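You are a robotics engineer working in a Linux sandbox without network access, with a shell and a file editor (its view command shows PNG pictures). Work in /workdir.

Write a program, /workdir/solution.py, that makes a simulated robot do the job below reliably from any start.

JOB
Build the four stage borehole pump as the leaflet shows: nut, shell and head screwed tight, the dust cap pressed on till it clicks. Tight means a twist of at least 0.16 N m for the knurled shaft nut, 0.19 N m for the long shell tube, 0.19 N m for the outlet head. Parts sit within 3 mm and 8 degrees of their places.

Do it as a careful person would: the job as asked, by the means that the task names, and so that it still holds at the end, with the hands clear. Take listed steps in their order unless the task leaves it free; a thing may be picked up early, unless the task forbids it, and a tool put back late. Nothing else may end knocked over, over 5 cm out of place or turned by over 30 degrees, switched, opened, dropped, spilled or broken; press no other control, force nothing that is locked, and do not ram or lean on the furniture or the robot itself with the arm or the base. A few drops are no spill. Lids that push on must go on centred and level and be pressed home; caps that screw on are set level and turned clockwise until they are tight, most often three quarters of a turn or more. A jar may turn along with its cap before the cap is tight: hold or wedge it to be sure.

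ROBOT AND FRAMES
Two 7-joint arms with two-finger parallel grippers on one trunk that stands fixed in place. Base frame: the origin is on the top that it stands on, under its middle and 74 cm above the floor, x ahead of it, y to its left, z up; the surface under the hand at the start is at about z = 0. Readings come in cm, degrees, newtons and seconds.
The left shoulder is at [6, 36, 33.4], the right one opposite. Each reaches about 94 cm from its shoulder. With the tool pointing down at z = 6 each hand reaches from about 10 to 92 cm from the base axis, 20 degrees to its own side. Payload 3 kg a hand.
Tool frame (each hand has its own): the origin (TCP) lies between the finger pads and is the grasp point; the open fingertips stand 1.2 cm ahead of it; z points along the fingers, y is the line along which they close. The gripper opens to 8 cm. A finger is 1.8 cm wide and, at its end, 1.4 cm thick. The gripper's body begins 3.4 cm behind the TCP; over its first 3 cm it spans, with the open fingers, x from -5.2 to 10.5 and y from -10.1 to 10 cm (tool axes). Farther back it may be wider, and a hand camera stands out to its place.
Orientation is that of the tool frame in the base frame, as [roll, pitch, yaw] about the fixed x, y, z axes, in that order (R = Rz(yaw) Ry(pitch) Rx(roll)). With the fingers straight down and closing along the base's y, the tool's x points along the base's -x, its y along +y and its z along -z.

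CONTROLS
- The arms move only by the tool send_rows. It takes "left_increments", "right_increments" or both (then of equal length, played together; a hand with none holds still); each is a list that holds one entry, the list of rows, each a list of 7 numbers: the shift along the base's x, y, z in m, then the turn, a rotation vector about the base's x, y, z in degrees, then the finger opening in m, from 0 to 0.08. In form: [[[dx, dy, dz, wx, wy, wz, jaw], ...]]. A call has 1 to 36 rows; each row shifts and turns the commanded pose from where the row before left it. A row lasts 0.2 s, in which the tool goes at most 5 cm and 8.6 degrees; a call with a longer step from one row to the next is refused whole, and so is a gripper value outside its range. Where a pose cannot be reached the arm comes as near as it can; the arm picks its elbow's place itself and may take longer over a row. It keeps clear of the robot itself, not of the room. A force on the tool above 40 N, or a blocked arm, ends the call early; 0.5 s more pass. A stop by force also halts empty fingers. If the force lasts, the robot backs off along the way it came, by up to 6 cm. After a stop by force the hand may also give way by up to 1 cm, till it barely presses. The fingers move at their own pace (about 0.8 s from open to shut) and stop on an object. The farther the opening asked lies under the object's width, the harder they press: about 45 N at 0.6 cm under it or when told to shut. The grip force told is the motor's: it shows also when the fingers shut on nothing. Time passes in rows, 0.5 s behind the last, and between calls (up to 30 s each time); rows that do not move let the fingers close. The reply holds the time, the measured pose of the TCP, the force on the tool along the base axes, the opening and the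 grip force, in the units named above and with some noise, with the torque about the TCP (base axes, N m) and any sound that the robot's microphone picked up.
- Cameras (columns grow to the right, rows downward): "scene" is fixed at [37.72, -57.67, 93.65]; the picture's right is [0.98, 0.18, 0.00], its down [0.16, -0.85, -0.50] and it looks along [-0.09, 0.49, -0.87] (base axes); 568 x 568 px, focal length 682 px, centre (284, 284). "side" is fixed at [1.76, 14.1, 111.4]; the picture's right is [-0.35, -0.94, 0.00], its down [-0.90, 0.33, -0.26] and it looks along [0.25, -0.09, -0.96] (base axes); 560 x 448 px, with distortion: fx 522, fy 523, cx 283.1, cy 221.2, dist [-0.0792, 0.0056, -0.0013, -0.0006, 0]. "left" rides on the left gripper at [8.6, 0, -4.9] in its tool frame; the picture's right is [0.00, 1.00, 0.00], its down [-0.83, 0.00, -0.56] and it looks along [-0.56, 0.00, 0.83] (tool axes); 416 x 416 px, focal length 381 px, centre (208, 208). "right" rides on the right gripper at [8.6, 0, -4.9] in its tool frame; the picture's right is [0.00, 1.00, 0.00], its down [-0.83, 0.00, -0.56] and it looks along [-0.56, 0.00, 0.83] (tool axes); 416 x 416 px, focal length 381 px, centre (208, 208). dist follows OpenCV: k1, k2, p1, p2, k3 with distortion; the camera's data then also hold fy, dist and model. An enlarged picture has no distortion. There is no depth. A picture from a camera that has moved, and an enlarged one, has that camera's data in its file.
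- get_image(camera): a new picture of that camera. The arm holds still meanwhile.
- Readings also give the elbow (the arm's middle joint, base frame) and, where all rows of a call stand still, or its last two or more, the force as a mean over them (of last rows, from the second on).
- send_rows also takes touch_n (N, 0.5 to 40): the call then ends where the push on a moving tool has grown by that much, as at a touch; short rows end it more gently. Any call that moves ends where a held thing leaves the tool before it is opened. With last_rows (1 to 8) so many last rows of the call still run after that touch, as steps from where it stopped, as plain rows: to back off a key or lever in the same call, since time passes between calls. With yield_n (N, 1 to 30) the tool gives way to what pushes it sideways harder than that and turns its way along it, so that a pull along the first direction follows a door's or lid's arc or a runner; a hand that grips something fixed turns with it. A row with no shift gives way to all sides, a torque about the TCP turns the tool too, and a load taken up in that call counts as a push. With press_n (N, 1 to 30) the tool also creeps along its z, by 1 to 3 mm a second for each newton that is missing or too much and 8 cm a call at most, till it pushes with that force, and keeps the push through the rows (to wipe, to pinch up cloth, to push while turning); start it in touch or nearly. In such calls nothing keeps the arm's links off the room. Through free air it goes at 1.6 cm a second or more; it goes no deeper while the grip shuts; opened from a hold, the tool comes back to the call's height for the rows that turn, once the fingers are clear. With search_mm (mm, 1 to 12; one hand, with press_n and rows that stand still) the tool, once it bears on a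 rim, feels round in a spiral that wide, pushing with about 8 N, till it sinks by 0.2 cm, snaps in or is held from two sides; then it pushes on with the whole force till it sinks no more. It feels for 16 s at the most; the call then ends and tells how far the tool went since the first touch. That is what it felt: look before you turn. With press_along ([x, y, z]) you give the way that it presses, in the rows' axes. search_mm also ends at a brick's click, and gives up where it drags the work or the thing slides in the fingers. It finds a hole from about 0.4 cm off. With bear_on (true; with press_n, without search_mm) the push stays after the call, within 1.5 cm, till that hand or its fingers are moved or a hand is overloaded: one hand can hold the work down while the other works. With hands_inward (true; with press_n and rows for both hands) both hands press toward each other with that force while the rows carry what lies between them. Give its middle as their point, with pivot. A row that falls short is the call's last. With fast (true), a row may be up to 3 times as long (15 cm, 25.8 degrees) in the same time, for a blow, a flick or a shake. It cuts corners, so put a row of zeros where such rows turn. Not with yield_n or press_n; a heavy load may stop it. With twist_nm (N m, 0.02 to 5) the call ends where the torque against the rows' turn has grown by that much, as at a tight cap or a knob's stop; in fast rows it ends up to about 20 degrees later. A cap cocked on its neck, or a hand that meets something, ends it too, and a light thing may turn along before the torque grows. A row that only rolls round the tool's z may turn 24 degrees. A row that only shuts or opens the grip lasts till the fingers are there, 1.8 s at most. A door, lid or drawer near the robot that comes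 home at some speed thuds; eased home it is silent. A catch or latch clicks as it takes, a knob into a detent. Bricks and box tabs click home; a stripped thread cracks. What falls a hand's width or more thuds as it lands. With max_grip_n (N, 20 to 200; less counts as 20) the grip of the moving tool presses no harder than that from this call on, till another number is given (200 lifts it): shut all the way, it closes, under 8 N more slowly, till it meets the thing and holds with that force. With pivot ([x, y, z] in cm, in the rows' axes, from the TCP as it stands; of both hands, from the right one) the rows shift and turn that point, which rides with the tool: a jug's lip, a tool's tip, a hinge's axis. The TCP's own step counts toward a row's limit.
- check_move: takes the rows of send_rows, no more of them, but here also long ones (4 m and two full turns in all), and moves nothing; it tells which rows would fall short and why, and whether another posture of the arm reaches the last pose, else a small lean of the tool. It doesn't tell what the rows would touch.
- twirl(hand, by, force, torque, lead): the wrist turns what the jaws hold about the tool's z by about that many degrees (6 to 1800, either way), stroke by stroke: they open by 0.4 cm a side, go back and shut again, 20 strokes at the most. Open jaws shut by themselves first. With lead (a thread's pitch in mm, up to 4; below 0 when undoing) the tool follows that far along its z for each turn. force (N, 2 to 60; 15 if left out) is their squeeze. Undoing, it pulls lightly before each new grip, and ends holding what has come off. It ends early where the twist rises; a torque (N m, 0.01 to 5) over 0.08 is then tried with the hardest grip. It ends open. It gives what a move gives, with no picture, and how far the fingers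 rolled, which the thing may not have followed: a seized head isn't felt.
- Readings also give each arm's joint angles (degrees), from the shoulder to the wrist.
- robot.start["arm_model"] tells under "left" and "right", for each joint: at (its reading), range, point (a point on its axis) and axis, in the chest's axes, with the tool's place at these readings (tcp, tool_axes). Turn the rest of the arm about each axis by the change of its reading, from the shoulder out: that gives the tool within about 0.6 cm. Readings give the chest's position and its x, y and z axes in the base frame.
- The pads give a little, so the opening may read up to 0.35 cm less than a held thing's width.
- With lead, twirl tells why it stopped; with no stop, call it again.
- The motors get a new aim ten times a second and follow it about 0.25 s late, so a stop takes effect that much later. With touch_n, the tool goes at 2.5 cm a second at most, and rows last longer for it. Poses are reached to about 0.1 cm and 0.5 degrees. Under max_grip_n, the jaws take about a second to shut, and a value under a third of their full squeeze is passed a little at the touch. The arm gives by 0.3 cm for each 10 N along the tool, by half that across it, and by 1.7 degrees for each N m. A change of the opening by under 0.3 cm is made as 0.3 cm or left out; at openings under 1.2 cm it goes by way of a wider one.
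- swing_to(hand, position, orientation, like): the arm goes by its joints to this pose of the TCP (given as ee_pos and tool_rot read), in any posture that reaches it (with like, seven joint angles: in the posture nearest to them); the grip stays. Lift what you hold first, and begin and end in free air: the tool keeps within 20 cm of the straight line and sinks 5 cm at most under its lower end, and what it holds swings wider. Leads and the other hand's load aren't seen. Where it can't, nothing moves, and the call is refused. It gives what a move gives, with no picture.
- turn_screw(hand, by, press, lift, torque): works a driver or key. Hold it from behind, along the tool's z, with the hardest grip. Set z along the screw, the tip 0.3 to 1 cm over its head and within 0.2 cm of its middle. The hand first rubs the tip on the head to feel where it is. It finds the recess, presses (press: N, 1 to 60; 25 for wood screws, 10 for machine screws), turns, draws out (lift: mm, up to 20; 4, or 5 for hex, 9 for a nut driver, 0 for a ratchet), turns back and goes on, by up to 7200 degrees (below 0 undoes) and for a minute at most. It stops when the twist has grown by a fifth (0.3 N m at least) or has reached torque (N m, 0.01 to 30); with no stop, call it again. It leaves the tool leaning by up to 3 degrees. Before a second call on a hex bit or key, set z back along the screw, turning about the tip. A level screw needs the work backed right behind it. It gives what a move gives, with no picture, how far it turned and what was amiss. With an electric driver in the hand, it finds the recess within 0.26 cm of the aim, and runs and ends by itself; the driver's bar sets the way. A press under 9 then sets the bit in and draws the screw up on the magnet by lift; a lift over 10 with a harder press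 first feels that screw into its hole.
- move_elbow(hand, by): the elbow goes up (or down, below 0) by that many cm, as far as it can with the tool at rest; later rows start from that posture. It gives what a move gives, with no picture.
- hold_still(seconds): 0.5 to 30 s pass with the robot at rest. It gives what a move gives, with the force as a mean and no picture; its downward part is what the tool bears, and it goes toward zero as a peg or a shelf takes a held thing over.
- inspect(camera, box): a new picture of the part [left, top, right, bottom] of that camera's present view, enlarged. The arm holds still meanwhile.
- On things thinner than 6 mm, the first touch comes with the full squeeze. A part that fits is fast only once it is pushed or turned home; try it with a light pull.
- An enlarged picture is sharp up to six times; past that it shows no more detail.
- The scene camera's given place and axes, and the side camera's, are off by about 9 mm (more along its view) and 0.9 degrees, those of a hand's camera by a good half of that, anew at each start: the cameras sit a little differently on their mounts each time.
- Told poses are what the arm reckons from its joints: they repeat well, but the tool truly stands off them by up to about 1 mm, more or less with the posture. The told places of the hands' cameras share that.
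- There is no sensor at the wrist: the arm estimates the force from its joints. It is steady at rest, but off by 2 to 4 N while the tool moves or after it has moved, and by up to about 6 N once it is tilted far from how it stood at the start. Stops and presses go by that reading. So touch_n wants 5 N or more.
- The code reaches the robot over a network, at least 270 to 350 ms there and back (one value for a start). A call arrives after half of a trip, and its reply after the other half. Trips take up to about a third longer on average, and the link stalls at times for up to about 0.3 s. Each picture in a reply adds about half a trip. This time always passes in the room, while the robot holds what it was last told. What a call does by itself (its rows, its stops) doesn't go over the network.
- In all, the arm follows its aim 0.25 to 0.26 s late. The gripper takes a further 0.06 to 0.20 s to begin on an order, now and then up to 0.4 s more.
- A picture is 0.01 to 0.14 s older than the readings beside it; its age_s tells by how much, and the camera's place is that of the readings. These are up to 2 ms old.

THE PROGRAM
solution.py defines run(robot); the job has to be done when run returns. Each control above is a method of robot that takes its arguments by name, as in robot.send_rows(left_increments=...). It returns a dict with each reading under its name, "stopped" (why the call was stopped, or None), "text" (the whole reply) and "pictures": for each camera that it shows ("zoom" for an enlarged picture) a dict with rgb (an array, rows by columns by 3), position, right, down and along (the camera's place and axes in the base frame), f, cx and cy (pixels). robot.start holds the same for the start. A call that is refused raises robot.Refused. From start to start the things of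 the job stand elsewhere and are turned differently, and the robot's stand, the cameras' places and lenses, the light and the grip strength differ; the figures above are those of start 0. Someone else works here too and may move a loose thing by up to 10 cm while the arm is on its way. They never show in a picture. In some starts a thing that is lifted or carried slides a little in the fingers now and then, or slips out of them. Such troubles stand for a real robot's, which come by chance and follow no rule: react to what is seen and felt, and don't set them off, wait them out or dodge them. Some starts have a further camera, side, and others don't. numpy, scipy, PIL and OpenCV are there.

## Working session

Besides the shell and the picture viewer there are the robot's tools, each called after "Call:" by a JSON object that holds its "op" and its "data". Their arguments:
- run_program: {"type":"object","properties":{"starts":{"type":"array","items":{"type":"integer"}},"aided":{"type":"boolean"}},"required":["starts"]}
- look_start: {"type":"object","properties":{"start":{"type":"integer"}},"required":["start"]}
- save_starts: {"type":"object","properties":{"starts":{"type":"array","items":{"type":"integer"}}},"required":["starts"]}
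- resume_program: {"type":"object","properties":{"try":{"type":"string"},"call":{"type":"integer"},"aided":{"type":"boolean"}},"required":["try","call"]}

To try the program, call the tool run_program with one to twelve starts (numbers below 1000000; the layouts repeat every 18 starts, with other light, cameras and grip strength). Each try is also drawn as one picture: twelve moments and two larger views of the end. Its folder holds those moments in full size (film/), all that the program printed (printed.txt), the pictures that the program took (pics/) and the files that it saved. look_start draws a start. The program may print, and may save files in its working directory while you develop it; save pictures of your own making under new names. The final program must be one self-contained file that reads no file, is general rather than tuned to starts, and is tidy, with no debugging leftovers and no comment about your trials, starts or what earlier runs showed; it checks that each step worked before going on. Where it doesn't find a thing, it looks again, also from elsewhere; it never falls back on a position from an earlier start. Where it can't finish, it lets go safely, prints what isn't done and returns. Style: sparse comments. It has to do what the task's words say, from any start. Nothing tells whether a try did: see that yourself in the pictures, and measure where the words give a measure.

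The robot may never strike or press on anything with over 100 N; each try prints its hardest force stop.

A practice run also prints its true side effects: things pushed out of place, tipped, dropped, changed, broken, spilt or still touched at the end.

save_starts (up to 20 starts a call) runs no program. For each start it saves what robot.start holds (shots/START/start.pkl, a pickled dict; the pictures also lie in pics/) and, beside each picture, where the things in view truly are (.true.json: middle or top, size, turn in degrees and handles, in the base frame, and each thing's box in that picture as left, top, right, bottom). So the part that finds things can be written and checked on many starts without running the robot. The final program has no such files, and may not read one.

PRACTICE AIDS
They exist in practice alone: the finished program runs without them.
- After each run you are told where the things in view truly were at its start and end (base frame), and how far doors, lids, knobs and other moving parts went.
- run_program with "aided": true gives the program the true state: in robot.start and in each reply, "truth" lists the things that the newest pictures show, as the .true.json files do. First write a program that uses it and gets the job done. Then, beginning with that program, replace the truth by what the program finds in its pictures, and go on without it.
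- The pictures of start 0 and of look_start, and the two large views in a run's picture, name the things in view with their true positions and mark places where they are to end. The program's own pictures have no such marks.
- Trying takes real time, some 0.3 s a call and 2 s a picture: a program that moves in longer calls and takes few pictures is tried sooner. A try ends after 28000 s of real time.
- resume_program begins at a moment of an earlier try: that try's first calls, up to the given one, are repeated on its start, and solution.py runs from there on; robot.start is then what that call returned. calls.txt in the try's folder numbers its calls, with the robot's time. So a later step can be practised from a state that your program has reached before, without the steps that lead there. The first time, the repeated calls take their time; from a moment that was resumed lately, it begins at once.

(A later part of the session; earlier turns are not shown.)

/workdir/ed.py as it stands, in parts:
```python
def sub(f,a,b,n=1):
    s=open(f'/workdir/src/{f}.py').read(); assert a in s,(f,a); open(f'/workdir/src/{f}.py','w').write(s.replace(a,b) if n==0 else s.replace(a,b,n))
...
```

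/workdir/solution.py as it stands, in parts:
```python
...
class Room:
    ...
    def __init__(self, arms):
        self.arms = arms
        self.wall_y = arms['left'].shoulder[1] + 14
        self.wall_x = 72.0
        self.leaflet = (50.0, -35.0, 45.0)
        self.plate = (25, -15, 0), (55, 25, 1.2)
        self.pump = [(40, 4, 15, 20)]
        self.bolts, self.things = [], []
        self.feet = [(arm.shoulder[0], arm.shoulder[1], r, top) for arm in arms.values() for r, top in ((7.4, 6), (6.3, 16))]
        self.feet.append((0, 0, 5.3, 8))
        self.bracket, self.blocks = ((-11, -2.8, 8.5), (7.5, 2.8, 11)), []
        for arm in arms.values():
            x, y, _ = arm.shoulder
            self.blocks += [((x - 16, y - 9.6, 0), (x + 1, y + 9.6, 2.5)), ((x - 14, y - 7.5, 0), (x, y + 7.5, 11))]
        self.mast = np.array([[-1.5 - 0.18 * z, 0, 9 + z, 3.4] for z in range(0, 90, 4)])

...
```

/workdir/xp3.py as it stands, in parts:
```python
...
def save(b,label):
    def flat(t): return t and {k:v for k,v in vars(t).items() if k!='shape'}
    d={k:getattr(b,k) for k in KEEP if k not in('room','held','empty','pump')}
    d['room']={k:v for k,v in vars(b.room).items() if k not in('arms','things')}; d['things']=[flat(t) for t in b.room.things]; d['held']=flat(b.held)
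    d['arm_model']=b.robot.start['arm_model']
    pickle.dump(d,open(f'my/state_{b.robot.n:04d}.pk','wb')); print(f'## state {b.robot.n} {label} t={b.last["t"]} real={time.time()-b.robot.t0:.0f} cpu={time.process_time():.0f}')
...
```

```bash
cd /workdir && sed -n 1400,1662p solution.py
```

```text
            self.line(hand, hover)
            return False
        self.trim(hand, goal, R)
        self.grip(hand, 0, max_grip_n=200)
        if self.holds():
            self.failed.pop()
            self.rows(hand, [np.r_[LIFT / 3 * UP, 0, 0, 0]] * 3)
        if self.holds():
            self.line(hand, hover, step=1.5)
        if not self.holds():
            print(f'The {thing.kind} did not stay in the fingers.')
            self.grip(hand, opening_for(self.span))
            self.line(hand, hover)
            self.look_again(thing)
            return False
        self.room.things.remove(thing)
        thing.p, thing.R = (thing.p - p) @ R, R.T @ thing.R
        self.held, self.load[hand] = thing, thing.balls()
        return True

    def way_to_drag(self, thing):
        """A hand, its posture above a part, its pose on it and a shift towards the open bench, or None."""
        start = thing.middle() * [1, 1, 0] + max(thing.posts()[0][3] - 1.2, thing.floor + 0.5) * UP

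        def merit(shift):
            balls = np.array([[*(start + t * shift)[:2], 3, thing.shape.radius] for t in np.linspace(0, 1, 7)])
            gaps = np.minimum.reduce([self.room.fixed_gaps(balls), self.room.stand_gaps(balls), self.room.loose_gaps(balls, thing) + 2])
            return min(gaps[-1], 7) + 4 * min(gaps.min() - min(gaps[0], 0), 0) - np.linalg.norm(start + shift - [34, 0, 0]) / 10

        shifts = [shift for length in (8, 4) for shift in sorted((length * heading(a) for a in range(0, 360, 20)), key=merit)[:-6:-1]]
        spots = [0 * UP] + [0.7 * thing.shape.radius * heading(a) for a in range(0, 360, 60)]
        for spot, roll, lean, yaw in itertools.product(spots, (0, 20, -20), (0, 20, -12, -20, 35, -28, 45), range(0, 360, 15)):
            R = downward(yaw, lean) @ turn([roll, 0, 0])
            p = start + spot - R @ [-0.7 * np.clip(lean / 40, -1, 1), 0, 1.2]
            if self.room.hand_gap(placed(hand_balls(0), p, R), thing) < 0.2:
                continue
            for hand in (hand for hand in HANDS if not self.has_failed(thing, hand, yaw, lean)):
                for q in self.postures(hand, p, R, 0.2, skip=thing, opening=0, alone=True)[0][:1]:
                    above = self.approach(hand, q, thing, 0)
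                    for shift in shifts if above is not None else ():
                        way = self.arms[hand].follow(q, p + shift, R)
                        if way is not None and self.gaps(hand, way, thing, 0, True)[0].min() > 0.1:
                            self.failed.append((thing.middle(), hand, yaw, lean))
                            return hand, above, p, R, shift
        return None

    def drag(self, thing):
        """Draws a part out of its place with the closed fingertips on its top."""
        way = self.way_to_drag(thing)
        if way is None:
            if not self.failed:
                raise Trouble(f'no way to take the {thing.kind}')
            self.failed = []
            return self.look_again(thing)
        hand, above, p, R, shift = way
        self.use(hand)
        self.grip(hand, 0)
        self.travel(hand, above)
        if not self.line(hand, p + 2 * UP, R, 1.0, touch_n=9):
            self.line(hand, p * [1, 1, 0] + (thing.floor + 1.7) * UP, R, 0.2, touch_n=6)
            before = self.aim[hand][0]
            self.rows(hand, [np.zeros(6)] * 3 + [np.r_[shift / 30, 0, 0, 0]] * 30, press_n=7, press_along=[0, 0, -1], touch_n=16)
            thing.p = thing.p + (self.aim[hand][0] - before) * [1, 1, 0]
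        self.line(hand, self.aim[hand][0] + 5 * UP, step=1.0)
        self.look_again(thing)

    def blockers(self, wanted):
        """The fewest neighbours that have to go for one of the parts to be taken; none if that would not help."""
        things = self.room.things

        def apart(thing):
            return min(np.linalg.norm(thing.middle() - other.middle()) for other in wanted)

        def helps(gone):
            self.room.things = [thing for thing in things if thing not in gone]
            choice = self.choose(wanted, STEEP)
            self.room.things = things
            return choice is not None

        near = sorted((thing for thing in things if thing not in wanted and apart(thing) < 24), key=apart)
        gone = [thing for thing in near if self.choose([thing], STEEP)]
        if not helps(gone):
            return []
        for thing in gone[::-1]:
            if helps([other for other in gone if other is not thing]):
                gone.remove(thing)
        return gone

    def make_room(self, wanted):
        """Puts a neighbour aside that is in the way of the hand, or else draws the part out of its place."""
        choice = self.choose(self.blockers(wanted), STEEP)
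        if choice is None:
            self.drag(wanted[0])
        elif self.take(*choice):
            self.set_down(avoid=[thing.p for thing in wanted])

    def fetch(self, kind, leans):
        """Takes an upright part at one of the leans; one that lies, or stands badly, is first stood elsewhere."""
        for _ in range(24):
            wanted = [thing for thing in self.room.things if thing.kind == kind]
            if not wanted:
                self.search(kind)
                continue
            choice = self.choose(wanted, {lean: cost + REGRASP for lean, cost in STEEP.items()} | leans)
            if not choice:
                self.make_room(wanted)
                continue
            thing, grasp = choice
            final = thing.upright() and grasp.lean in leans
            if self.take(thing, grasp):
                if final:
                    return
                self.set_down(leans=leans)
        raise Trouble(f'could not take a {kind}')

    def in_hand(self, picture):
        """Refines how the held part sits between the fingers; tells whether that is known and near to what it was."""
        thing, (p, R) = self.held, picture.tool
        neck = np.clip(([0, 0, 0.5] - thing.p) @ thing.R[:, 2], 0, thing.shape.height)

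        def seat(x):
            Q = turn([x[3], x[4], 0]) @ thing.R @ turn([0, 0, x[5]])
            return thing.p + neck * (thing.R - Q)[:, 2] + x[:3], Q

        edges = sight(picture, thing.shape, lambda x: (p + R @ seat(x)[0], R @ seat(x)[1]))
        reaches = (0.3, 0.2, 0.15, 0.1, 0.06, 0.04, 0.025, 0.02)
        x, support = fit([edges], np.zeros(6), [0.2, 0.05, 0.1, 0.4, 0.6, 8], reaches[2:])
        slid, better = max((fit([edges], [0, 0, 0, 0, tilt, 0], [0.5, 0.05, 0.5, 1, 8, 8], reaches)
                            for tilt in np.linspace(-18, 18, 5 + 2 * int(neck / 4))), key=lambda result: result[1])
        if better > support + 0.06:
            x, support = slid, better
        if support > 0.35:
            thing.p, thing.R = seat(x)
            self.load[self.hand] = thing.balls()
        return support > 0.35 and np.linalg.norm(x[:3]) < 0.7 and abs(x[4]) < 7

    def pose_for(self, foot, yaw):
        """The tool pose near a yaw that has the held part upright with its foot at a place."""
        thing = self.held
        R = tipped(downward(yaw), thing.R[:, 2], UP)
        if thing.kind == 'impeller':
            x, y, _ = R @ thing.R[:, 0]
            R = turn([0, 0, wrap(self.base_yaw + self.phase - np.degrees(np.arctan2(y, x)), 60)]) @ R
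        return foot - R @ thing.p, R

    def way_to(self, pose, depth, at_pump, surcharge=lambda yaw: 0):
        """The handiest way to lower the hand by depth to pose(yaw), as (cost, yaw, posture at its top), or None."""
        hand, best, limit = self.hand, None, np.inf
        arm = self.arms[hand]
        for yaw in range(0, 360, 20):
            p, R = pose(yaw)
            p = p + depth * UP
            postures, costs = self.postures(hand, p, R, 0.2)
            for q, cost in zip(postures[:6:2], costs[:6:2] + np.abs(postures[:6:2] - self.joints(hand)).max(1) / 150):
                way = arm.follow(q, p - depth * UP, R) if cost < limit else None
                if way is not None and self.sweep_gap(way, at_pump) > (0.5 if at_pump else 0.2):
                    cost += strain(arm, way[-1]) / 2 + surcharge(yaw)
                    if cost < limit:
                        best, limit = (cost, yaw, q), cost
        return best

    def sweep_gap(self, way, at_pump):
        """Clearance of the arm without its load; at the pump the hand may come near to that."""
        pump, load = self.room.pump, self.load[self.hand]
        self.room.pump, self.load[self.hand] = [(*pump[0][:2], 0, 0)] if at_pump else pump, None
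        gap = self.gaps(self.hand, way)[0].min()
        self.room.pump, self.load[self.hand] = pump, load
        return gap

    def carry(self, q):
        """Takes the held part to a posture; tells whether it is still in hand."""
        try:
            self.travel(self.hand, q)
        except Trouble:
            if self.holds():
                raise
        return self.holds()

    def let_go(self, opening):
        self.grip(self.hand, opening)
        self.held = self.load[self.hand] = None

    def give_up(self):
        """Opens and lifts a hand that has lost its part; returns where that happened."""
        print(f'The {self.held.kind} slipped out on the way.')
        self.let_go(opening_for(self.span))
        self.line(self.hand, self.aim[self.hand][0] + 5 * UP, touch_n=9)
        return self.pose(self.hand)[0]

    def free_spots(self, radius, avoid):
        """Free places of the bench, the handiest first."""
        spots = np.array([[x, y, 0.0] for x in range(22, 50, 4) for y in range(-44, 45, 4)])
        balls = np.column_stack([spots + 3 * UP, np.full(len(spots), radius)])
        free = np.minimum.reduce([self.room.loose_gaps(balls), self.room.fixed_gaps(balls) - 4, self.room.stand_gaps(balls) - 8])
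        for place in avoid:
            free = np.minimum(free, np.linalg.norm(spots - place, axis=1) - 20)
        handy = np.minimum(free, 8) - np.linalg.norm(spots - [38, 0.6 * self.arms[self.hand].shoulder[1], 0], axis=1) / 6
        return spots[[i for i in np.argsort(-handy) if free[i] > 2][:40]]

    def landing(self, tilt):
        """The hand's turn that brings the held part nearest to a tilt on the bench, the height of the part's middle, and the miss."""
        thing, balls = self.held, hand_balls(self.span)
        spare = np.where(np.arange(len(balls)) < len(HAND_BALLS), 0.45, 0.0)

        def option(R):
            sag = thing.shape.sag(R @ thing.R)
            drop = max(((thing.middle() - balls[:, :3]) @ R[2] + balls[:, 3] + spare).max() - sag, 0)
            return R, sag + drop, abs(np.degrees(np.arccos(np.clip(R[2] @ thing.R[:, 2], -1, 1))) - tilt) + 25 * drop

        turns = [downward(0, lean) for lean in range(-60, 96)]
        turns += [tipped(R, thing.R[:, 2], UP) for R in turns if R[2] @ thing.R[:, 2] > 0.99]
        return min(map(option, turns), key=lambda option: option[2])

    def left_at(self, p, R, reversed_):
        """The held part as it rests when let go at a tool pose; of one that is being reversed, the far end is the top."""
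        held = self.held
        thing = Thing(held.kind, p + R @ held.p, R @ held.R)
        thing.either_way = held.either_way and not reversed_
        if reversed_:
            thing.swap_ends()
        return thing

    def retaking_cost(self, thing, leans):
        load, self.load[self.hand] = self.load[self.hand], None
        choice = self.choose([thing], leans)
        self.load[self.hand] = load
        return choice[1].cost if choice else 12

    def set_down(self, tilt=0, leans=STEEP, avoid=()):
        """Puts the held part where it can be taken again at one of the leans, as near to a tilt as the hand allows."""
        hand, thing = self.hand, self.held

        def pose(yaw):
            turned = turn([0, 0, yaw]) @ R
            return spot + height * UP - turned @ thing.middle(), turned

        self.in_hand(self.snap(hand))
        R, height, miss = self.landing(tilt)
        ways = []
        for rank, spot in enumerate(self.free_spots(max(thing.shape.radius, thing.shape.height / 2 * (tilt + miss > 10)), avoid)):
            again = functools.cache(lambda yaw: self.retaking_cost(self.left_at(*pose(yaw), tilt > 0), leans) if miss < 3 else 0)
            way = self.way_to(pose, 5, False, lambda yaw: again(yaw * (tilt > 0)))
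            ways += [(way[0] + rank / 10, spot, *way[1:])] if way else []
            if ways and min(way[0] for way in ways) < 3.5 + rank / 5:
                break
        if not ways:
            raise Trouble(f'no place for the {thing.kind}')
        _, spot, yaw, above = min(ways, key=lambda way: way[0])
        if self.carry(above):
            self.in_hand(self.snap(hand))
            R, height, miss = self.landing(tilt)
            p, R = pose(yaw)
            self.line(hand, p + 1.2 * UP, R, 1.0, touch_n=9)
        if not self.holds():
            return self.search(thing.kind, self.give_up())
        self.line(hand, p - 0.6 * (miss < 3) * UP, R, 0.2, touch_n=6)
        thing = self.left_at(p, R, tilt > 0)
        self.let_go(opening_for(self.span))
        self.line(hand, p + 5 * UP, step=1.0)
        self.room.things.append(thing)
        if miss >= 3:
            self.look_again(thing)
# ---------------------------------------------------------------- the job
```

```bash
cd /workdir && cat build.py && cat > /tmp/e.py <<'E'
from ed import *
sub('c_room', "        self.leaflet = (50.0, -35.0, 45.0)\n", "        # Wide zones to keep out of until the pump has been found.\n        self.leaflet = (50.0, -35.0, 45.0)\n")
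E
cat ed.py; tail -c 80 src/i_hands.py | cat -A | tail -3; tail -c 80 src/h_eyes.py | cat -A | tail -3
python3 - <<'E'
import ast,re
src=open('/workdir/solution.py').read()
t=ast.parse(src)
names=set()
for n in ast.walk(t):
    if isinstance(n,(ast.FunctionDef,ast.ClassDef)): names.add(n.name)
    if isinstance(n,ast.Name) and isinstance(n.ctx,ast.Store): names.add(n.id)
    if isinstance(n,ast.Attribute) and isinstance(n.ctx,ast.Store): names.add(n.attr)
    if isinstance(n,ast.alias): names.add(n.asname or n.name)
loads=set()
for n in ast.walk(t):
    if isinstance(n,ast.Name) and isinstance(n.ctx,ast.Load): loads.add(n.id)
    if isinstance(n,ast.Attribute) and isinstance(n.ctx,ast.Load): loads.add(n.attr)
print(sorted(names-loads))
# locals stored but never read
for f in ast.walk(t):
    if isinstance(f,ast.FunctionDef):
        st={n.id for n in ast.walk(f) if isinstance(n,ast.Name) and isinstance(n.ctx,ast.Store)}|{a.arg for a in f.args.args}
        ld={n.id for n in ast.walk(f) if isinstance(n,ast.Name) and isinstance(n.ctx,ast.Load)}
        if st-ld-{'_'}: print(f.name, st-ld-{'_'})
E
```

```text
import dev,sys,re
s=dev.source()
s=''.join(l for l in s.splitlines(True) if not l.rstrip().endswith('# dev'))
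open(sys.argv[1] if len(sys.argv)>1 else '/workdir/solution.py','w').write(s.rstrip('\n')+'\n')
def sub(f,a,b,n=1):
    s=open(f'/workdir/src/{f}.py').read(); assert a in s,(f,a); open(f'/workdir/src/{f}.py','w').write(s.replace(a,b) if n==0 else s.replace(a,b,n))
def cut(f,a,b,new):
    s=open(f'/workdir/src/{f}.py').read(); i=s.index(a); j=s.index(b,i) if b else len(s); open(f'/workdir/src/{f}.py','w').write(s[:i]+new+s[j:])
m.things.append(thing)$
        if miss >= 3:$
            self.look_again(thing)$
            self.search(next(iter(self.missing())))$
$
$
['_', 'run']
```

```bash
cd /workdir && python3 - < /tmp/e.py && printf '\n\n' >> src/i_hands.py && python3 build.py && python3 -m py_compile solution.py && diff keep/sol_b.py solution.py; cp solution.py keep/sol_c.py; grep -n -B3 '^# -----' solution.py | grep -v '^--$' | awk -F'[-:]' '{print}' | head -50
```

```text
223a224
>         # Wide zones to keep out of until the pump has been found.
1661a1663,1664
> 
> 
57-    return np.degrees(np.arctan2(-R[0, 1], R[1, 1]))
58-
59-
60:# ---------------------------------------------------------------- arms and obstacles
303-        return np.minimum.reduce([self.hand_gap(held, skip), around - 1, own - 0.5, fore + 1, apart - 5]), apart
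304-
305-
306:# ---------------------------------------------------------------- fitting shapes to pictures
495-    return x, support.mean() if len(support) > 20 else 0.0
496-
497-
498:# ---------------------------------------------------------------- the parts
599-    return Thing(kind, np.r_[middle[:2], shape.sag(R)] - R[:, 2] * shape.height / 2, R)
600-
601-
602:# ---------------------------------------------------------------- motion
836-            self.travel(hand, self.parked[hand])
837-
838-
839:# ---------------------------------------------------------------- finding things
1068-    return [places[i][slots[j]][1] for i, j in zip(*linear_sum_assignment(-marks)) if marks[i, j] > 0]
1069-
1070-
1071:# ---------------------------------------------------------------- looking
1272-            self.search(next(iter(self.missing())))
1273-
1274-
1275:# ---------------------------------------------------------------- picking and placing
1662-            self.look_again(thing)
1663-
1664-
1665:# ---------------------------------------------------------------- the job
```

Call:
{"op": "run_program", "data": {"starts": [230,231,232,233,234,235,236,237,238,239,240,241], "aided": false}}

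```text
start 230: the program ran to its end; ended at 1843 s after 799 calls; force stops 0; side effects: none; picture: runs/059_start230/film.png
truly, at the start (base frame, cm): strainer sleeve middle [16.6, -10.9, 1.4], turned -38.0 degrees; stage bowl middle [12.7, 2.7, 0.8], turned 89.0 degrees; stage impeller middle [22.9, -2.0, 0.9], turned 6.0 degrees; diffuser plate middle [48.0, 9.4, 0.5], turned -123.0 degrees; stage bowl middle [57.3, 23.6, 0.8], turned -3.0 degrees; stage impeller middle [29.5, 8.4, 0.9], turned -158.0 degrees; diffuser plate middle [19.2, 12.6, 0.5], turned -123.0 degrees; stage bowl middle [39.3, 31.3, 0.8], turned 128.0 degrees; stage impeller middle [8.1, -21.3, 0.9], turned 71.0 degrees; diffuser plate middle [34.4, -50.0, 0.5], turned -74.0 degrees; stage bowl middle [38.2, 8.1, 0.8], turned -65.0 degrees; stage impeller middle [6.2, -12.3, 0.9], turned 41.0 degrees; diffuser plate middle [39.8, -37.4, 0.5], turned 142.0 degrees; top bearing middle [24.6, -23.8, 0.7], turned 17.0 degrees; check valve middle [32.0, -25.6, 2.1], turned -31.0 degrees; knurled shaft nut middle [21.4, 20.6, 0.6], turned -65.0 degrees
truly, at the end (base frame, cm): strainer sleeve middle [38.5, -6.0, 4.4], turned -72.0 degrees; stage bowl middle [38.5, -6.0, 7.6], turned 79.0 degrees; stage impeller middle [38.5, -6.0, 10.4], turned 30.0 degrees; diffuser plate middle [38.5, -6.0, 15.2], turned -153.0 degrees; stage bowl middle [38.5, -6.1, 11.9], turned -123.0 degrees; stage impeller middle [38.5, -6.0, 8.2], turned -149.0 degrees; diffuser plate middle [38.5, -6.0, 10.8], turned -127.0 degrees; stage bowl middle [38.5, -6.0, 9.8], turned 43.0 degrees; stage impeller middle [38.5, -6.0, 12.6], turned -31.0 degrees; diffuser plate middle [38.5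, -6.0, 8.7], turned -5.0 degrees; stage bowl middle [38.5, -6.0, 14.1], turned -75.0 degrees; stage impeller middle [38.5, -6.0, 14.7], turned 29.0 degrees; diffuser plate middle [38.5, -6.0, 13.0], turned -24.0 degrees; top bearing middle [38.5, -6.0, 16.2], turned 57.0 degrees; check valve middle [38.5, -6.0, 21.4], turned -4.0 degrees; knurled shaft nut middle [38.5, -6.0, 17.7], turned -162.0 degrees
The bowl does not sit right.
The bowl does not sit right.
Heard: snap.
The pump is built.

start 231: the program ran to its end; ended at 2432 s after 990 calls; force stops 0; side effects: none; picture: runs/059_start231/film.png
truly, at the start (base frame, cm): strainer sleeve middle [23.6, 6.7, 1.4], turned 149.0 degrees; stage bowl middle [29.6, 15.8, 0.8], turned -138.0 degrees; stage impeller middle [36.7, -28.9, 0.9], turned -27.0 degrees; diffuser plate middle [48.8, 23.4, 0.5], turned 95.0 degrees; stage bowl middle [10.2, 15.7, 0.8], turned -173.0 degrees; stage impeller middle [29.2, -9.8, 0.9], turned -164.0 degrees; diffuser plate middle [36.4, 30.3, 0.5], turned 95.0 degrees; stage bowl middle [25.5, 23.8, 0.8], turned 91.0 degrees; stage impeller middle [38.6, -37.6, 0.9], turned 11.0 degrees; diffuser plate middle [47.7, 14.7, 0.5], turned 107.0 degrees; stage bowl middle [31.0, 47.1, 0.8], turned 22.0 degrees; stage impeller middle [26.8, -1.9, 0.9], turned 49.0 degrees; diffuser plate middle [28.1, -19.8, 0.5], turned -60.0 degrees; top bearing middle [49.1, 4.7, 0.7], turned -138.0 degrees; check valve middle [12.4, -15.3, 2.1], turned 12.0 degrees; knurled shaft nut middle [17.5, 20.6, 0.6], turned 38.0 degrees
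truly, at the end (base frame, cm): strainer sleeve middle [38.5, 4.0, 4.4], turned 141.0 degrees; stage bowl middle [38.5, 4.0, 7.6], turned -138.0 degrees; stage impeller middle [38.5, 4.0, 12.6], turned -26.0 degrees; diffuser plate middle [38.5, 4.0, 13.0], turned -165.0 degrees; stage bowl middle [38.5, 4.0, 11.9], turned -170.0 degrees; stage impeller middle [38.5, 4.0, 10.4], turned -150.0 degrees; diffuser plate middle [38.5, 4.0, 10.8], turned 87.0 degrees; stage bowl middle [38.6, 4.0, 9.8], turned 82.0 degrees; stage impeller middle [38.5, 4.0, 14.7], turned 32.0 degrees; diffuser plate middle [38.5, 4.0, 15.2], turned 89.0 degrees; stage bowl middle [38.5, 4.0, 14.1], turned -17.0 degrees; stage impeller middle [38.5, 4.0, 8.2], turned 30.0 degrees; diffuser plate middle [38.5, 4.0, 8.7], turned -39.0 degrees; top bearing middle [38.5, 4.0, 16.2], turned -91.0 degrees; check valve middle [38.5, 4.0, 21.4], turned -41.0 degrees; knurled shaft nut middle [38.5, 4.0, 17.7], turned -172.0 degrees
The tube has to be reversed.
The cap slipped out on the way.
Heard: snap.
The pump is built.

start 232: the program ran to its end; ended at 1833 s after 792 calls; force stops 0; side effects: none; picture: runs/059_start232/film.png
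truly, at the start (base frame, cm): strainer sleeve middle [50.2, 40.2, 1.4], turned -77.0 degrees; stage bowl middle [47.5, 15.7, 0.8], turned -119.0 degrees; stage impeller middle [26.4, 4.9, 0.9], turned 19.0 degrees; diffuser plate middle [17.7, 11.8, 0.5], turned -62.0 degrees; stage bowl middle [32.3, 43.8, 0.8], turned -165.0 degrees; stage impeller middle [10.4, 0.8, 0.9], turned 116.0 degrees; diffuser plate middle [33.2, 34.8, 0.5], turned -153.0 degrees; stage bowl middle [14.0, 49.4, 0.8], turned -41.0 degrees; stage impeller middle [24.5, -15.4, 0.9], turned 31.0 degrees; diffuser plate middle [31.6, -5.4, 0.5], turned -124.0 degrees; stage bowl middle [49.0, 28.4, 0.8], turned -88.0 degrees; stage impeller middle [42.8, 3.6, 0.9], turned 124.0 degrees; diffuser plate middle [22.8, -4.6, 0.5], turned -48.0 degrees; top bearing middle [21.6, 37.7, 0.7], turned -61.0 degrees; check valve middle [34.2, 25.0, 2.1], turned -35.0 degrees; knurled shaft nut middle [28.6, 54.5, 0.6], turned 122.0 degrees
truly, at the end (base frame, cm): strainer sleeve middle [38.5, 14.0, 4.4], turned 97.0 degrees; stage bowl middle [38.5, 14.0, 14.1], turned -129.0 degrees; stage impeller middle [38.5, 14.0, 10.4], turned 30.0 degrees; diffuser plate middle [38.5, 14.0, 8.7], turned -42.0 degrees; stage bowl middle [38.5, 14.0, 9.8], turned -152.0 degrees; stage impeller middle [38.5, 14.0, 14.7], turned 150.0 degrees; diffuser plate middle [38.5, 14.0, 13.0], turned 16.0 degrees; stage impeller middle [38.5, 14.0, 8.2], turned 30.0 degrees; diffuser plate middle [38.5, 14.0, 15.2], turned -114.0 degrees; stage bowl middle [38.5, 14.0, 11.9], turned 171.0 degrees; stage impeller middle [38.5, 14.0, 12.6], turned 151.0 degrees; diffuser plate middle [38.5, 14.0, 10.8], turned -28.0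 degrees; top bearing middle [38.5, 14.0, 16.2], turned -88.0 degrees; check valve middle [38.6, 14.0, 21.4], turned -15.0 degrees; knurled shaft nut middle [38.5, 14.0, 17.7], turned 52.0 degrees; long shell tube middle [38.5, 14.0, 12.6], turned -11.0 degrees
The bowl is not where it was seen.
Heard: snap.
The pump is built.

start 233: the program ran to its end; ended at 1577 s after 696 calls; force stops 0; side effects: none; picture: runs/059_start233/film.png
truly, at the start (base frame, cm): strainer sleeve middle [16.5, -5.1, 1.4], turned -57.0 degrees; stage bowl middle [38.7, 14.5, 0.8], turned 173.0 degrees; stage impeller middle [27.2, -14.1, 0.9], turned -107.0 degrees; diffuser plate middle [32.0, 28.9, 0.5], turned -5.0 degrees; stage bowl middle [14.5, 8.8, 0.8], turned -168.0 degrees; stage impeller middle [49.0, -1.4, 0.9], turned -47.0 degrees; diffuser plate middle [25.7, 0.3, 0.5], turned 34.0 degrees; stage bowl middle [14.2, 18.1, 0.8], turned 51.0 degrees; stage impeller middle [31.4, -26.7, 0.9], turned -143.0 degrees; diffuser plate middle [42.2, -15.4, 0.5], turned 49.0 degrees; stage bowl middle [47.7, 9.6, 0.8], turned 51.0 degrees; stage impeller middle [37.7, -29.2, 0.9], turned 88.0 degrees; diffuser plate middle [41.0, -42.5, 0.5], turned -76.0 degrees; top bearing middle [20.9, -12.9, 0.7], turned -176.0 degrees; check valve middle [27.1, -20.0, 2.1], turned -52.0 degrees; knurled shaft nut middle [42.5, 24.4, 0.6], turned 81.0 degrees
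truly, at the end (base frame, cm): strainer sleeve middle [38.5, -1.0, 4.4], turned -80.0 degrees; stage bowl middle [38.5, -1.0, 7.6], turned 148.0 degrees; stage impeller middle [38.5, -1.0, 8.2], turned -30.0 degrees; diffuser plate middle [38.5, -1.0, 8.7], turned -25.0 degrees; stage bowl middle [38.5, -1.0, 9.8], turned -158.0 degrees; stage impeller middle [38.5, -1.0, 14.7], turned -30.0 degrees; diffuser plate middle [38.5, -1.0, 15.2], turned -17.0 degrees; stage bowl middle [38.5, -1.0, 11.9], turned 81.0 degrees; stage impeller middle [38.5, -1.0, 12.6], turned 91.0 degrees; diffuser plate middle [38.5, -1.0, 13.0], turned 98.0 degrees; stage bowl middle [38.5, -1.0, 14.1], turned 1.0 degrees; stage impeller middle [38.5, -1.0, 10.4], turned 149.0 degrees; diffuser plate middle [38.5, -1.0, 10.8], turned 112.0 degrees; top bearing middle [38.5, -1.0, 16.2], turned -106.0 degrees; check valve middle [38.5, -1.0, 21.4], turned -58.0 degrees; knurled shaft nut middle [38.5, -1.0, 17.7], turned 112.0 degrees
The sleeve is not where it was seen.
Heard: snap.
The pump is built.

start 234: the program ran to its end; ended at 2678 s after 921 calls; force stops 0; side effects: none; picture: runs/059_start234/film.png
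truly, at the start (base frame, cm): strainer sleeve middle [25.7, 20.9, 1.4], turned -80.0 degrees; stage bowl middle [11.4, -8.1, 0.8], turned 74.0 degrees; stage impeller middle [47.3, -5.7, 0.9], turned 15.0 degrees; diffuser plate middle [19.4, 36.0, 0.5], turned 58.0 degrees; stage bowl middle [27.6, 3.3, 0.8], turned -58.0 degrees; stage impeller middle [37.9, -36.5, 0.9], turned -25.0 degrees; diffuser plate middle [36.2, 25.2, 0.5], turned 114.0 degrees; stage bowl middle [35.1, 14.2, 0.8], turned 64.0 degrees; stage impeller middle [27.2, -25.3, 0.9], turned 167.0 degrees; diffuser plate middle [3.7, -21.6, 0.5], turned -147.0 degrees; stage bowl middle [11.3, 6.8, 0.8], turned -146.0 degrees; stage impeller middle [35.0, -4.5, 0.9], turned -165.0 degrees; diffuser plate middle [41.3, -17.5, 0.5], turned -23.0 degrees; top bearing middle [14.0, 19.0, 0.7], turned 58.0 degrees; check valve middle [32.7, -17.5, 2.1], turned -96.0 degrees; knurled shaft nut middle [40.8, -8.5, 0.6], turned -108.0 degrees
truly, at the end (base frame, cm): strainer sleeve middle [38.5, 4.0, 4.4], turned -67.0 degrees; stage bowl middle [38.5, 4.0, 11.9], turned 65.0 degrees; stage impeller middle [38.5, 4.0, 10.4], turned 30.0 degrees; diffuser plate middle [38.5, 4.0, 15.2], turned 18.0 degrees; stage bowl middle [38.5, 4.0, 9.8], turned -98.0 degrees; stage impeller middle [38.5, 4.0, 14.7], turned 31.0 degrees; diffuser plate middle [38.5, 4.0, 10.8], turned 95.0 degrees; stage bowl middle [38.5, 4.0, 7.6], turned 65.0 degrees; stage impeller middle [38.5, 4.0, 12.6], turned -149.0 degrees; stage bowl middle [38.5, 4.0, 14.1], turned -157.0 degrees; stage impeller middle [38.5, 4.0, 8.2], turned -151.0 degrees; diffuser plate middle [38.5, 4.0, 8.7], turned -14.0 degrees; top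 bearing middle [38.5, 4.0, 16.2], turned 8.0 degrees; check valve middle [38.5, 3.9, 21.4], turned -66.0 degrees; knurled shaft nut middle [38.5, 4.0, 17.7], turned -80.0 degrees; long shell tube middle [38.5, 4.0, 12.6], turned -60.0 degrees
The tube did not stay in the fingers.
The tube has to be reversed.
Heard: snap.
The pump is built.

start 235: the program ran to its end; ended at 2629 s after 1023 calls; force stops 1, the hardest at 40 N; side effects: none; picture: runs/059_start235/film.png
truly, at the start (base frame, cm): strainer sleeve middle [32.8, 7.2, 1.4], turned 2.0 degrees; stage bowl middle [21.5, -3.1, 0.8], turned -86.0 degrees; stage impeller middle [28.6, -9.3, 0.9], turned -58.0 degrees; diffuser plate middle [12.3, 6.1, 0.5], turned 83.0 degrees; stage bowl middle [20.9, 13.2, 0.8], turned -121.0 degrees; stage impeller middle [24.7, -28.8, 0.9], turned -66.0 degrees; diffuser plate middle [11.2, 18.3, 0.5], turned 33.0 degrees; stage bowl middle [22.8, 23.1, 0.8], turned 79.0 degrees; stage impeller middle [35.7, -32.5, 0.9], turned -47.0 degrees; diffuser plate middle [45.1, -43.7, 0.5], turned 41.0 degrees; stage bowl middle [32.3, 16.0, 0.8], turned 177.0 degrees; stage impeller middle [19.0, -35.9, 0.9], turned -164.0 degrees; diffuser plate middle [45.5, -21.5, 0.5], turned 111.0 degrees; top bearing middle [20.4, -13.6, 0.7], turned -29.0 degrees; check valve middle [18.4, -23.1, 2.1], turned 140.0 degrees; knurled shaft nut middle [38.9, 6.2, 0.6], turned 20.0 degrees
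truly, at the end (base frame, cm): strainer sleeve middle [38.5, -6.0, 4.4], turned -8.0 degrees; stage bowl middle [38.5, -6.0, 7.6], turned -105.0 degrees; stage impeller middle [38.5, -6.0, 8.2], turned -90.0 degrees; diffuser plate middle [38.5, -6.1, 13.0], turned 65.0 degrees; stage bowl middle [38.5, -6.1, 14.1], turned -159.0 degrees; stage impeller middle [38.5, -6.0, 12.6], turned 152.0 degrees; diffuser plate middle [38.5, -6.0, 10.8], turned 46.0 degrees; stage bowl middle [38.5, -6.0, 11.9], turned 61.0 degrees; stage impeller middle [38.5, -6.0, 10.4], turned 33.0 degrees; diffuser plate middle [38.5, -6.0, 8.7], turned 91.0 degrees; stage bowl middle [38.5, -6.0, 9.8], turned 147.0 degrees; stage impeller middle [38.5, -6.0, 14.7], turned -150.0 degrees; diffuser plate middle [38.5, -6.0, 15.2], turned 154.0 degrees; top bearing middle [38.5, -6.0, 16.2], turned -4.0 degrees; check valve middle [38.5, -6.0, 21.4], turned 70.0 degrees; knurled shaft nut middle [38.5, -6.0, 17.7], turned 8.0 degrees
The tube has to be reversed.
Trying again: stopped in row 3 (left hand): the force on the tool passed its limit at 40 N (the readings are from after the stop); the commanded pose is now the measured one.
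The tube is not where it was seen.
The tube has to be reversed.
Heard: snap.
The pump is built.

start 236: the program ran to its end; ended at 2279 s after 928 calls; force stops 0; side effects: none; picture: runs/059_start236/film.png
truly, at the start (base frame, cm): strainer sleeve middle [45.0, 16.4, 1.4], turned -25.0 degrees; stage bowl middle [37.5, -15.0, 0.8], turned -173.0 degrees; stage impeller middle [48.2, 7.1, 0.9], turned -45.0 degrees; diffuser plate middle [18.1, 14.0, 0.5], turned -101.0 degrees; stage bowl middle [32.1, 13.7, 0.8], turned -161.0 degrees; stage impeller middle [44.6, -24.3, 0.9], turned 128.0 degrees; diffuser plate middle [23.9, 29.0, 0.5], turned 62.0 degrees; stage bowl middle [7.7, 19.4, 0.8], turned 169.0 degrees; stage impeller middle [48.6, -6.8, 0.9], turned 140.0 degrees; diffuser plate middle [10.8, -18.8, 0.5], turned -47.0 degrees; stage bowl middle [55.5, 27.2, 0.8], turned 91.0 degrees; stage impeller middle [44.2, -34.3, 0.9], turned 6.0 degrees; diffuser plate middle [17.1, -5.9, 0.5], turned 138.0 degrees; top bearing middle [46.3, -15.7, 0.7], turned 139.0 degrees; check valve middle [25.7, -6.4, 2.1], turned -83.0 degrees; knurled shaft nut middle [43.7, 26.2, 0.6], turned -17.0 degrees
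truly, at the end (base frame, cm): strainer sleeve middle [38.5, -1.0, 4.4], turned -100.0 degrees; stage bowl middle [38.5, -1.0, 7.6], turned -152.0 degrees; stage impeller middle [38.5, -1.0, 8.2], turned -30.0 degrees; diffuser plate middle [38.5, -1.0, 8.7], turned -86.0 degrees; stage bowl middle [38.5, -1.0, 9.8], turned -171.0 degrees; stage impeller middle [38.5, -1.0, 10.4], turned 150.0 degrees; diffuser plate middle [38.5, -1.0, 15.2], turned -5.0 degrees; stage bowl middle [38.5, -1.0, 11.9], turned -130.0 degrees; stage impeller middle [38.5, -1.0, 14.7], turned 152.0 degrees; diffuser plate middle [38.5, -1.0, 10.8], turned -86.0 degrees; stage bowl middle [38.5, -0.9, 14.1], turned 21.0 degrees; stage impeller middle [38.5, -1.0, 12.6], turned 30.0 degrees; diffuser plate middle [38.5, -1.0, 13.0], turned 129.0 degrees; top bearing middle [38.5, -1.0, 16.2], turned 151.0 degrees; check valve middle [38.5, -1.0, 21.4], turned -70.0 degrees; knurled shaft nut middle [38.5, -1.0, 17.7], turned -77.0 degrees
The tube has to be reversed.
The tube is not where it was seen.
The tube is not where it was seen.
Heard: snap.
The pump is built.

start 237: the program ran to its end; ended at 1737 s after 761 calls; force stops 0; side effects: none; picture: runs/059_start237/film.png
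truly, at the start (base frame, cm): strainer sleeve middle [26.3, -15.2, 1.4], turned 5.0 degrees; stage bowl middle [30.9, 21.6, 0.8], turned 139.0 degrees; stage impeller middle [26.9, -39.5, 0.9], turned 67.0 degrees; diffuser plate middle [48.5, -10.9, 0.5], turned -79.0 degrees; stage bowl middle [32.6, 39.1, 0.8], turned 134.0 degrees; stage impeller middle [19.8, -25.9, 0.9], turned -148.0 degrees; diffuser plate middle [43.9, 26.0, 0.5], turned 12.0 degrees; stage bowl middle [10.8, 15.7, 0.8], turned 129.0 degrees; stage impeller middle [18.1, -13.1, 0.9], turned 121.0 degrees; diffuser plate middle [47.7, -19.3, 0.5], turned 177.0 degrees; stage bowl middle [28.3, 9.3, 0.8], turned 47.0 degrees; stage impeller middle [42.4, -38.4, 0.9], turned 116.0 degrees; diffuser plate middle [26.8, -28.9, 0.5], turned 4.0 degrees; top bearing middle [23.7, -3.9, 0.7], turned -6.0 degrees; check valve middle [38.5, -26.2, 2.1], turned -168.0 degrees; knurled shaft nut middle [16.6, 9.2, 0.6], turned -165.0 degrees
truly, at the end (base frame, cm): strainer sleeve middle [38.5, -6.0, 4.4], turned -68.0 degrees; stage bowl middle [38.5, -6.1, 11.9], turned 109.0 degrees; stage impeller middle [38.5, -6.0, 14.7], turned 90.0 degrees; diffuser plate middle [38.5, -6.1, 15.2], turned -69.0 degrees; stage bowl middle [38.5, -6.0, 9.8], turned -73.0 degrees; stage impeller middle [38.5, -6.0, 12.6], turned 87.0 degrees; diffuser plate middle [38.5, -6.1, 13.0], turned -98.0 degrees; stage bowl middle [38.5, -6.0, 14.1], turned 178.0 degrees; stage impeller middle [38.5, -6.0, 10.4], turned 151.0 degrees; diffuser plate middle [38.5, -6.0, 10.8], turned -83.0 degrees; stage bowl middle [38.5, -6.0, 7.6], turned 28.0 degrees; stage impeller middle [38.5, -6.0, 8.2], turned 150.0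 degrees; diffuser plate middle [38.5, -6.0, 8.7], turned 24.0 degrees; top bearing middle [38.5, -6.0, 16.2], turned -36.0 degrees; check valve middle [38.5, -6.0, 21.4], turned -179.0 degrees; knurled shaft nut middle [38.5, -6.0, 17.7], turned 112.0 degrees
Heard: snap.
The pump is built.

start 238: the program ran to its end; ended at 1663 s after 726 calls; force stops 0; side effects: none; picture: runs/059_start238/film.png
truly, at the start (base frame, cm): strainer sleeve middle [24.3, -14.4, 1.4], turned 74.0 degrees; stage bowl middle [19.7, -2.1, 0.8], turned -76.0 degrees; stage impeller middle [30.3, 9.8, 0.9], turned 166.0 degrees; diffuser plate middle [21.1, 19.4, 0.5], turned -175.0 degrees; stage bowl middle [49.6, 38.2, 0.8], turned 164.0 degrees; stage impeller middle [11.8, -11.7, 0.9], turned -63.0 degrees; diffuser plate middle [38.3, 25.6, 0.5], turned 81.0 degrees; stage bowl middle [40.2, 35.3, 0.8], turned 7.0 degrees; stage impeller middle [38.2, -30.8, 0.9], turned -141.0 degrees; diffuser plate middle [46.1, -32.6, 0.5], turned 145.0 degrees; stage bowl middle [48.4, -10.9, 0.8], turned 174.0 degrees; stage impeller middle [39.5, -20.5, 0.9], turned 44.0 degrees; diffuser plate middle [49.0, -22.5, 0.5], turned -165.0 degrees; top bearing middle [28.5, -45.9, 0.7], turned -2.0 degrees; check valve middle [19.4, -26.1, 2.1], turned -53.0 degrees; knurled shaft nut middle [24.3, 8.7, 0.6], turned 175.0 degrees
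truly, at the end (base frame, cm): strainer sleeve middle [38.5, -1.0, 4.4], turned 33.0 degrees; stage bowl middle [38.5, -1.0, 7.6], turned -106.0 degrees; stage impeller middle [38.5, -1.0, 8.2], turned 149.0 degrees; diffuser plate middle [38.5, -1.0, 10.8], turned -166.0 degrees; stage impeller middle [38.5, -1.0, 14.7], turned -90.0 degrees; diffuser plate middle [38.5, -1.0, 13.0], turned 37.0 degrees; stage bowl middle [38.5, -1.1, 9.8], turned -164.0 degrees; stage impeller middle [38.5, -1.0, 12.6], turned -150.0 degrees; diffuser plate middle [38.5, -1.0, 8.7], turned -175.0 degrees; stage bowl middle [38.5, -1.0, 14.1], turned -156.0 degrees; stage impeller middle [38.5, -1.0, 10.4], turned 91.0 degrees; diffuser plate middle [38.5, -1.0, 15.2], turned 144.0 degrees; top bearing middle [38.5, -1.0, 16.2], turned 82.0 degrees; check valve middle [38.5, -1.0, 21.4], turned -133.0 degrees; knurled shaft nut middle [38.5, -1.0, 17.7], turned 131.0 degrees; long shell tube middle [38.5, -1.0, 12.6], turned 59.0 degrees
The sleeve is not where it was seen.
The bowl did not stay in the fingers.
Heard: snap.
The pump is built.

start 239: the program ran to its end; ended at 2526 s after 997 calls; force stops 0; side effects: none; picture: runs/059_start239/film.png
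truly, at the start (base frame, cm): strainer sleeve middle [47.1, 12.6, 1.4], turned -50.0 degrees; stage bowl middle [54.6, 43.5, 0.8], turned 147.0 degrees; stage impeller middle [10.7, 24.8, 0.9], turned 9.0 degrees; diffuser plate middle [36.6, 30.8, 0.5], turned 59.0 degrees; stage bowl middle [21.1, 19.7, 0.8], turned -93.0 degrees; stage impeller middle [40.4, -15.1, 0.9], turned -32.0 degrees; diffuser plate middle [23.8, 39.3, 0.5], turned -135.0 degrees; stage bowl middle [19.3, 31.5, 0.8], turned 8.0 degrees; stage impeller middle [8.7, 12.0, 0.9], turned 3.0 degrees; diffuser plate middle [29.8, 20.3, 0.5], turned 109.0 degrees; stage bowl middle [45.1, 27.4, 0.8], turned -133.0 degrees; stage impeller middle [28.5, -3.3, 0.9], turned 43.0 degrees; diffuser plate middle [20.9, -10.0, 0.5], turned 111.0 degrees; top bearing middle [40.4, -7.1, 0.7], turned 4.0 degrees; check valve middle [44.2, -24.6, 2.1], turned -16.0 degrees; knurled shaft nut middle [39.5, -1.1, 0.6], turned 35.0 degrees
truly, at the end (base frame, cm): strainer sleeve middle [38.5, 13.9, 4.4], turned -20.0 degrees; stage bowl middle [38.5, 14.0, 9.8], turned 78.0 degrees; stage impeller middle [38.5, 14.0, 14.7], turned 31.0 degrees; diffuser plate middle [38.5, 13.9, 10.8], turned -109.0 degrees; stage bowl middle [38.5, 14.0, 7.6], turned -96.0 degrees; stage impeller middle [38.5, 14.0, 10.4], turned -28.0 degrees; diffuser plate middle [38.5, 14.0, 13.0], turned -13.0 degrees; stage bowl middle [38.5, 13.9, 11.9], turned 58.0 degrees; stage impeller middle [38.5, 14.0, 12.6], turned 31.0 degrees; diffuser plate middle [38.5, 14.0, 15.2], turned 90.0 degrees; stage bowl middle [38.5, 13.9, 14.1], turned -142.0 degrees; stage impeller middle [38.5, 14.0, 8.2], turned 89.0 degrees;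 diffuser plate middle [38.5, 14.0, 8.7], turned 110.0 degrees; top bearing middle [38.5, 14.0, 16.2], turned -1.0 degrees; check valve middle [38.5, 14.0, 21.4], turned -26.0 degrees; knurled shaft nut middle [38.5, 14.0, 17.7], turned 28.0 degrees
The bowl does not sit right.
The bowl does not sit right.
The tube has to be reversed.
Heard: snap.
The pump is built.

start 240: the program ran to its end; ended at 1570 s after 676 calls; force stops 0; side effects: none; picture: runs/059_start240/film.png
truly, at the start (base frame, cm): strainer sleeve middle [19.6, 15.4, 1.4], turned -31.0 degrees; stage bowl middle [48.3, 21.7, 0.8], turned 163.0 degrees; stage impeller middle [16.3, -44.2, 0.9], turned -37.0 degrees; diffuser plate middle [18.6, 24.7, 0.5], turned -157.0 degrees; stage bowl middle [43.2, 6.3, 0.8], turned 166.0 degrees; stage impeller middle [32.1, -46.9, 0.9], turned 1.0 degrees; diffuser plate middle [45.9, 14.1, 0.5], turned 96.0 degrees; stage bowl middle [30.4, 14.0, 0.8], turned 166.0 degrees; stage impeller middle [11.4, -20.4, 0.9], turned -97.0 degrees; diffuser plate middle [34.4, -23.6, 0.5], turned -11.0 degrees; stage bowl middle [38.5, 26.2, 0.8], turned -139.0 degrees; stage impeller middle [51.7, -35.8, 0.9], turned 18.0 degrees; diffuser plate middle [25.9, -10.6, 0.5], turned 25.0 degrees; top bearing middle [17.9, -16.8, 0.7], turned 87.0 degrees; check valve middle [47.3, -29.8, 2.1], turned 4.0 degrees; knurled shaft nut middle [47.4, -3.9, 0.6], turned -72.0 degrees
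truly, at the end (base frame, cm): strainer sleeve middle [38.5, -6.0, 4.4], turned -23.0 degrees; stage bowl middle [38.5, -6.0, 14.1], turned 153.0 degrees; stage impeller middle [38.5, -6.0, 14.7], turned 30.0 degrees; diffuser plate middle [38.5, -6.0, 10.8], turned -137.0 degrees; stage bowl middle [38.5, -6.0, 9.8], turned 135.0 degrees; stage impeller middle [38.5, -6.0, 10.4], turned 90.0 degrees; diffuser plate middle [38.5, -6.0, 8.7], turned 26.0 degrees; stage bowl middle [38.5, -6.1, 7.6], turned 146.0 degrees; stage impeller middle [38.5, -6.0, 12.6], turned 151.0 degrees; diffuser plate middle [38.6, -6.0, 15.2], turned 29.0 degrees; stage bowl middle [38.5, -6.1, 11.9], turned 161.0 degrees; stage impeller middle [38.5, -6.0, 8.2], turned 90.0 degrees; diffuser plate middle [38.5, -6.0, 13.0], turned -45.0 degrees; top bearing middle [38.5, -6.0, 16.2], turned 126.0 degrees; check valve middle [38.5, -6.0, 21.4], turned 25.0 degrees; knurled shaft nut middle [38.5, -6.0, 17.7], turned -37.0 degrees
Heard: snap.
The pump is built.

start 241: the program ran to its end; ended at 1634 s after 708 calls; force stops 0; side effects: none; picture: runs/059_start241/film.png
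truly, at the start (base frame, cm): strainer sleeve middle [20.0, 26.9, 1.4], turned 31.0 degrees; stage bowl middle [28.4, 7.5, 0.8], turned -152.0 degrees; stage impeller middle [36.0, 3.9, 0.9], turned 130.0 degrees; diffuser plate middle [22.1, 18.3, 0.5], turned 79.0 degrees; stage bowl middle [29.8, 32.0, 0.8], turned 11.0 degrees; stage impeller middle [35.2, -3.4, 0.9], turned -7.0 degrees; diffuser plate middle [25.1, 51.9, 0.5], turned -3.0 degrees; stage bowl middle [28.2, 41.2, 0.8], turned -126.0 degrees; stage impeller middle [22.0, -1.0, 0.9], turned 50.0 degrees; diffuser plate middle [26.2, -19.9, 0.5], turned 88.0 degrees; stage bowl middle [33.4, 24.1, 0.8], turned 16.0 degrees; stage impeller middle [28.6, -4.5, 0.9], turned 161.0 degrees; diffuser plate middle [45.7, -17.0, 0.5], turned -161.0 degrees; top bearing middle [13.3, 13.0, 0.7], turned -130.0 degrees; check valve middle [12.1, 2.1, 2.1], turned 36.0 degrees; knurled shaft nut middle [49.9, 38.6, 0.6], turned 140.0 degrees
truly, at the end (base frame, cm): strainer sleeve middle [38.5, 14.0, 4.4], turned 61.0 degrees; stage bowl middle [38.5, 14.0, 11.9], turned -91.0 degrees; stage impeller middle [38.5, 14.0, 10.4], turned -149.0 degrees; diffuser plate middle [38.5, 13.9, 8.7], turned 90.0 degrees; stage bowl middle [38.5, 14.0, 7.6], turned -19.0 degrees; stage impeller middle [38.5, 14.0, 12.6], turned 30.0 degrees; diffuser plate middle [38.5, 14.0, 10.8], turned -53.0 degrees; stage bowl middle [38.5, 14.0, 9.8], turned 175.0 degrees; stage impeller middle [38.5, 14.0, 8.2], turned 90.0 degrees; diffuser plate middle [38.5, 14.0, 13.0], turned 105.0 degrees; stage bowl middle [38.5, 14.0, 14.1], turned 6.0 degrees; stage impeller middle [38.5, 14.0, 14.7], turned 150.0 degrees; diffuser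 plate middle [38.5, 14.0, 15.2], turned -144.0 degrees; top bearing middle [38.5, 14.0, 16.2], turned -99.0 degrees; check valve middle [38.5, 14.0, 21.4], turned 47.0 degrees; knurled shaft nut middle [38.5, 14.0, 17.7], turned 111.0 degrees
Heard: snap.
The pump is built.
```

```bash
cd /workdir && cat /tmp/seq.py | head -30; head -5 runs/059_start235/calls.txt; grep -n -i -E 'stop|force' runs/059_start235/calls.txt | head; cat keep/probe.py | head -40; cat > /tmp/ends.py <<'E'
from PIL import Image, ImageDraw
import glob,sys
W=300
ds=sorted(glob.glob(f'/workdir/runs/{sys.argv[1]}_start*'))
sheet=Image.new('RGB',(W*4,W*3))
for i,d in enumerate(ds):
    fs=sorted(glob.glob(f'{d}/pics/*_zoom.png'), key=lambda f:int(f.split('/')[-1].split('_')[0]))
    im=Image.open(fs[-1]).convert('RGB').resize((W,W))
    ImageDraw.Draw(im).text((5,5),f'{d[-3:]} {fs[-1].split("/")[-1]}',fill=(255,255,0))
    sheet.paste(im,((i%4)*W,(i//4)*W))
sheet.save('/tmp/ends.png')
E
python3 /tmp/ends.py 059
```

```text
import glob,json,sys,numpy as np
run=sys.argv[1]; lo=int(sys.argv[2]); hi=int(sys.argv[3])
L=[l.split() for l in open(f'runs/{run}/calls.txt')]; L=[l for l in L if l[0].isdigit()]
P=[f for f in sorted(glob.glob(f'runs/{run}/pics/*.json'),key=lambda f:int(f.split('/')[-1].split('_')[0])) if f.split('/')[-1].split('_')[0]!='000' and not f.endswith('true.json')]
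k=0; out=[]; t0=0
for n,t,_,name in L:
    s=''
    if name in('inspect','get_image'):
        d=json.load(open(P[k])); p=np.array(d['position']); s=f"<{P[k].split('/')[-1][:-5]} {p.round().astype(int).tolist()}>".replace(', ',','); k+=1
    if lo<=int(n)<=hi and name!='hold_still': out.append(f"{n}{s}" if s else {'send_rows':'r','swing_to':f'{n}S','twirl':f'{n}TW','check_move':'c'}[name])
print(' '.join(out), len(P),k)
1 2.7 s send_rows
2 4.6 s swing_to
3 5.9 s hold_still
4 6.2 s get_image
5 8.8 s swing_to
def run(robot):
    r=robot.start; print([l for l in r['text'].splitlines() if not l.startswith(('chest',))])
```

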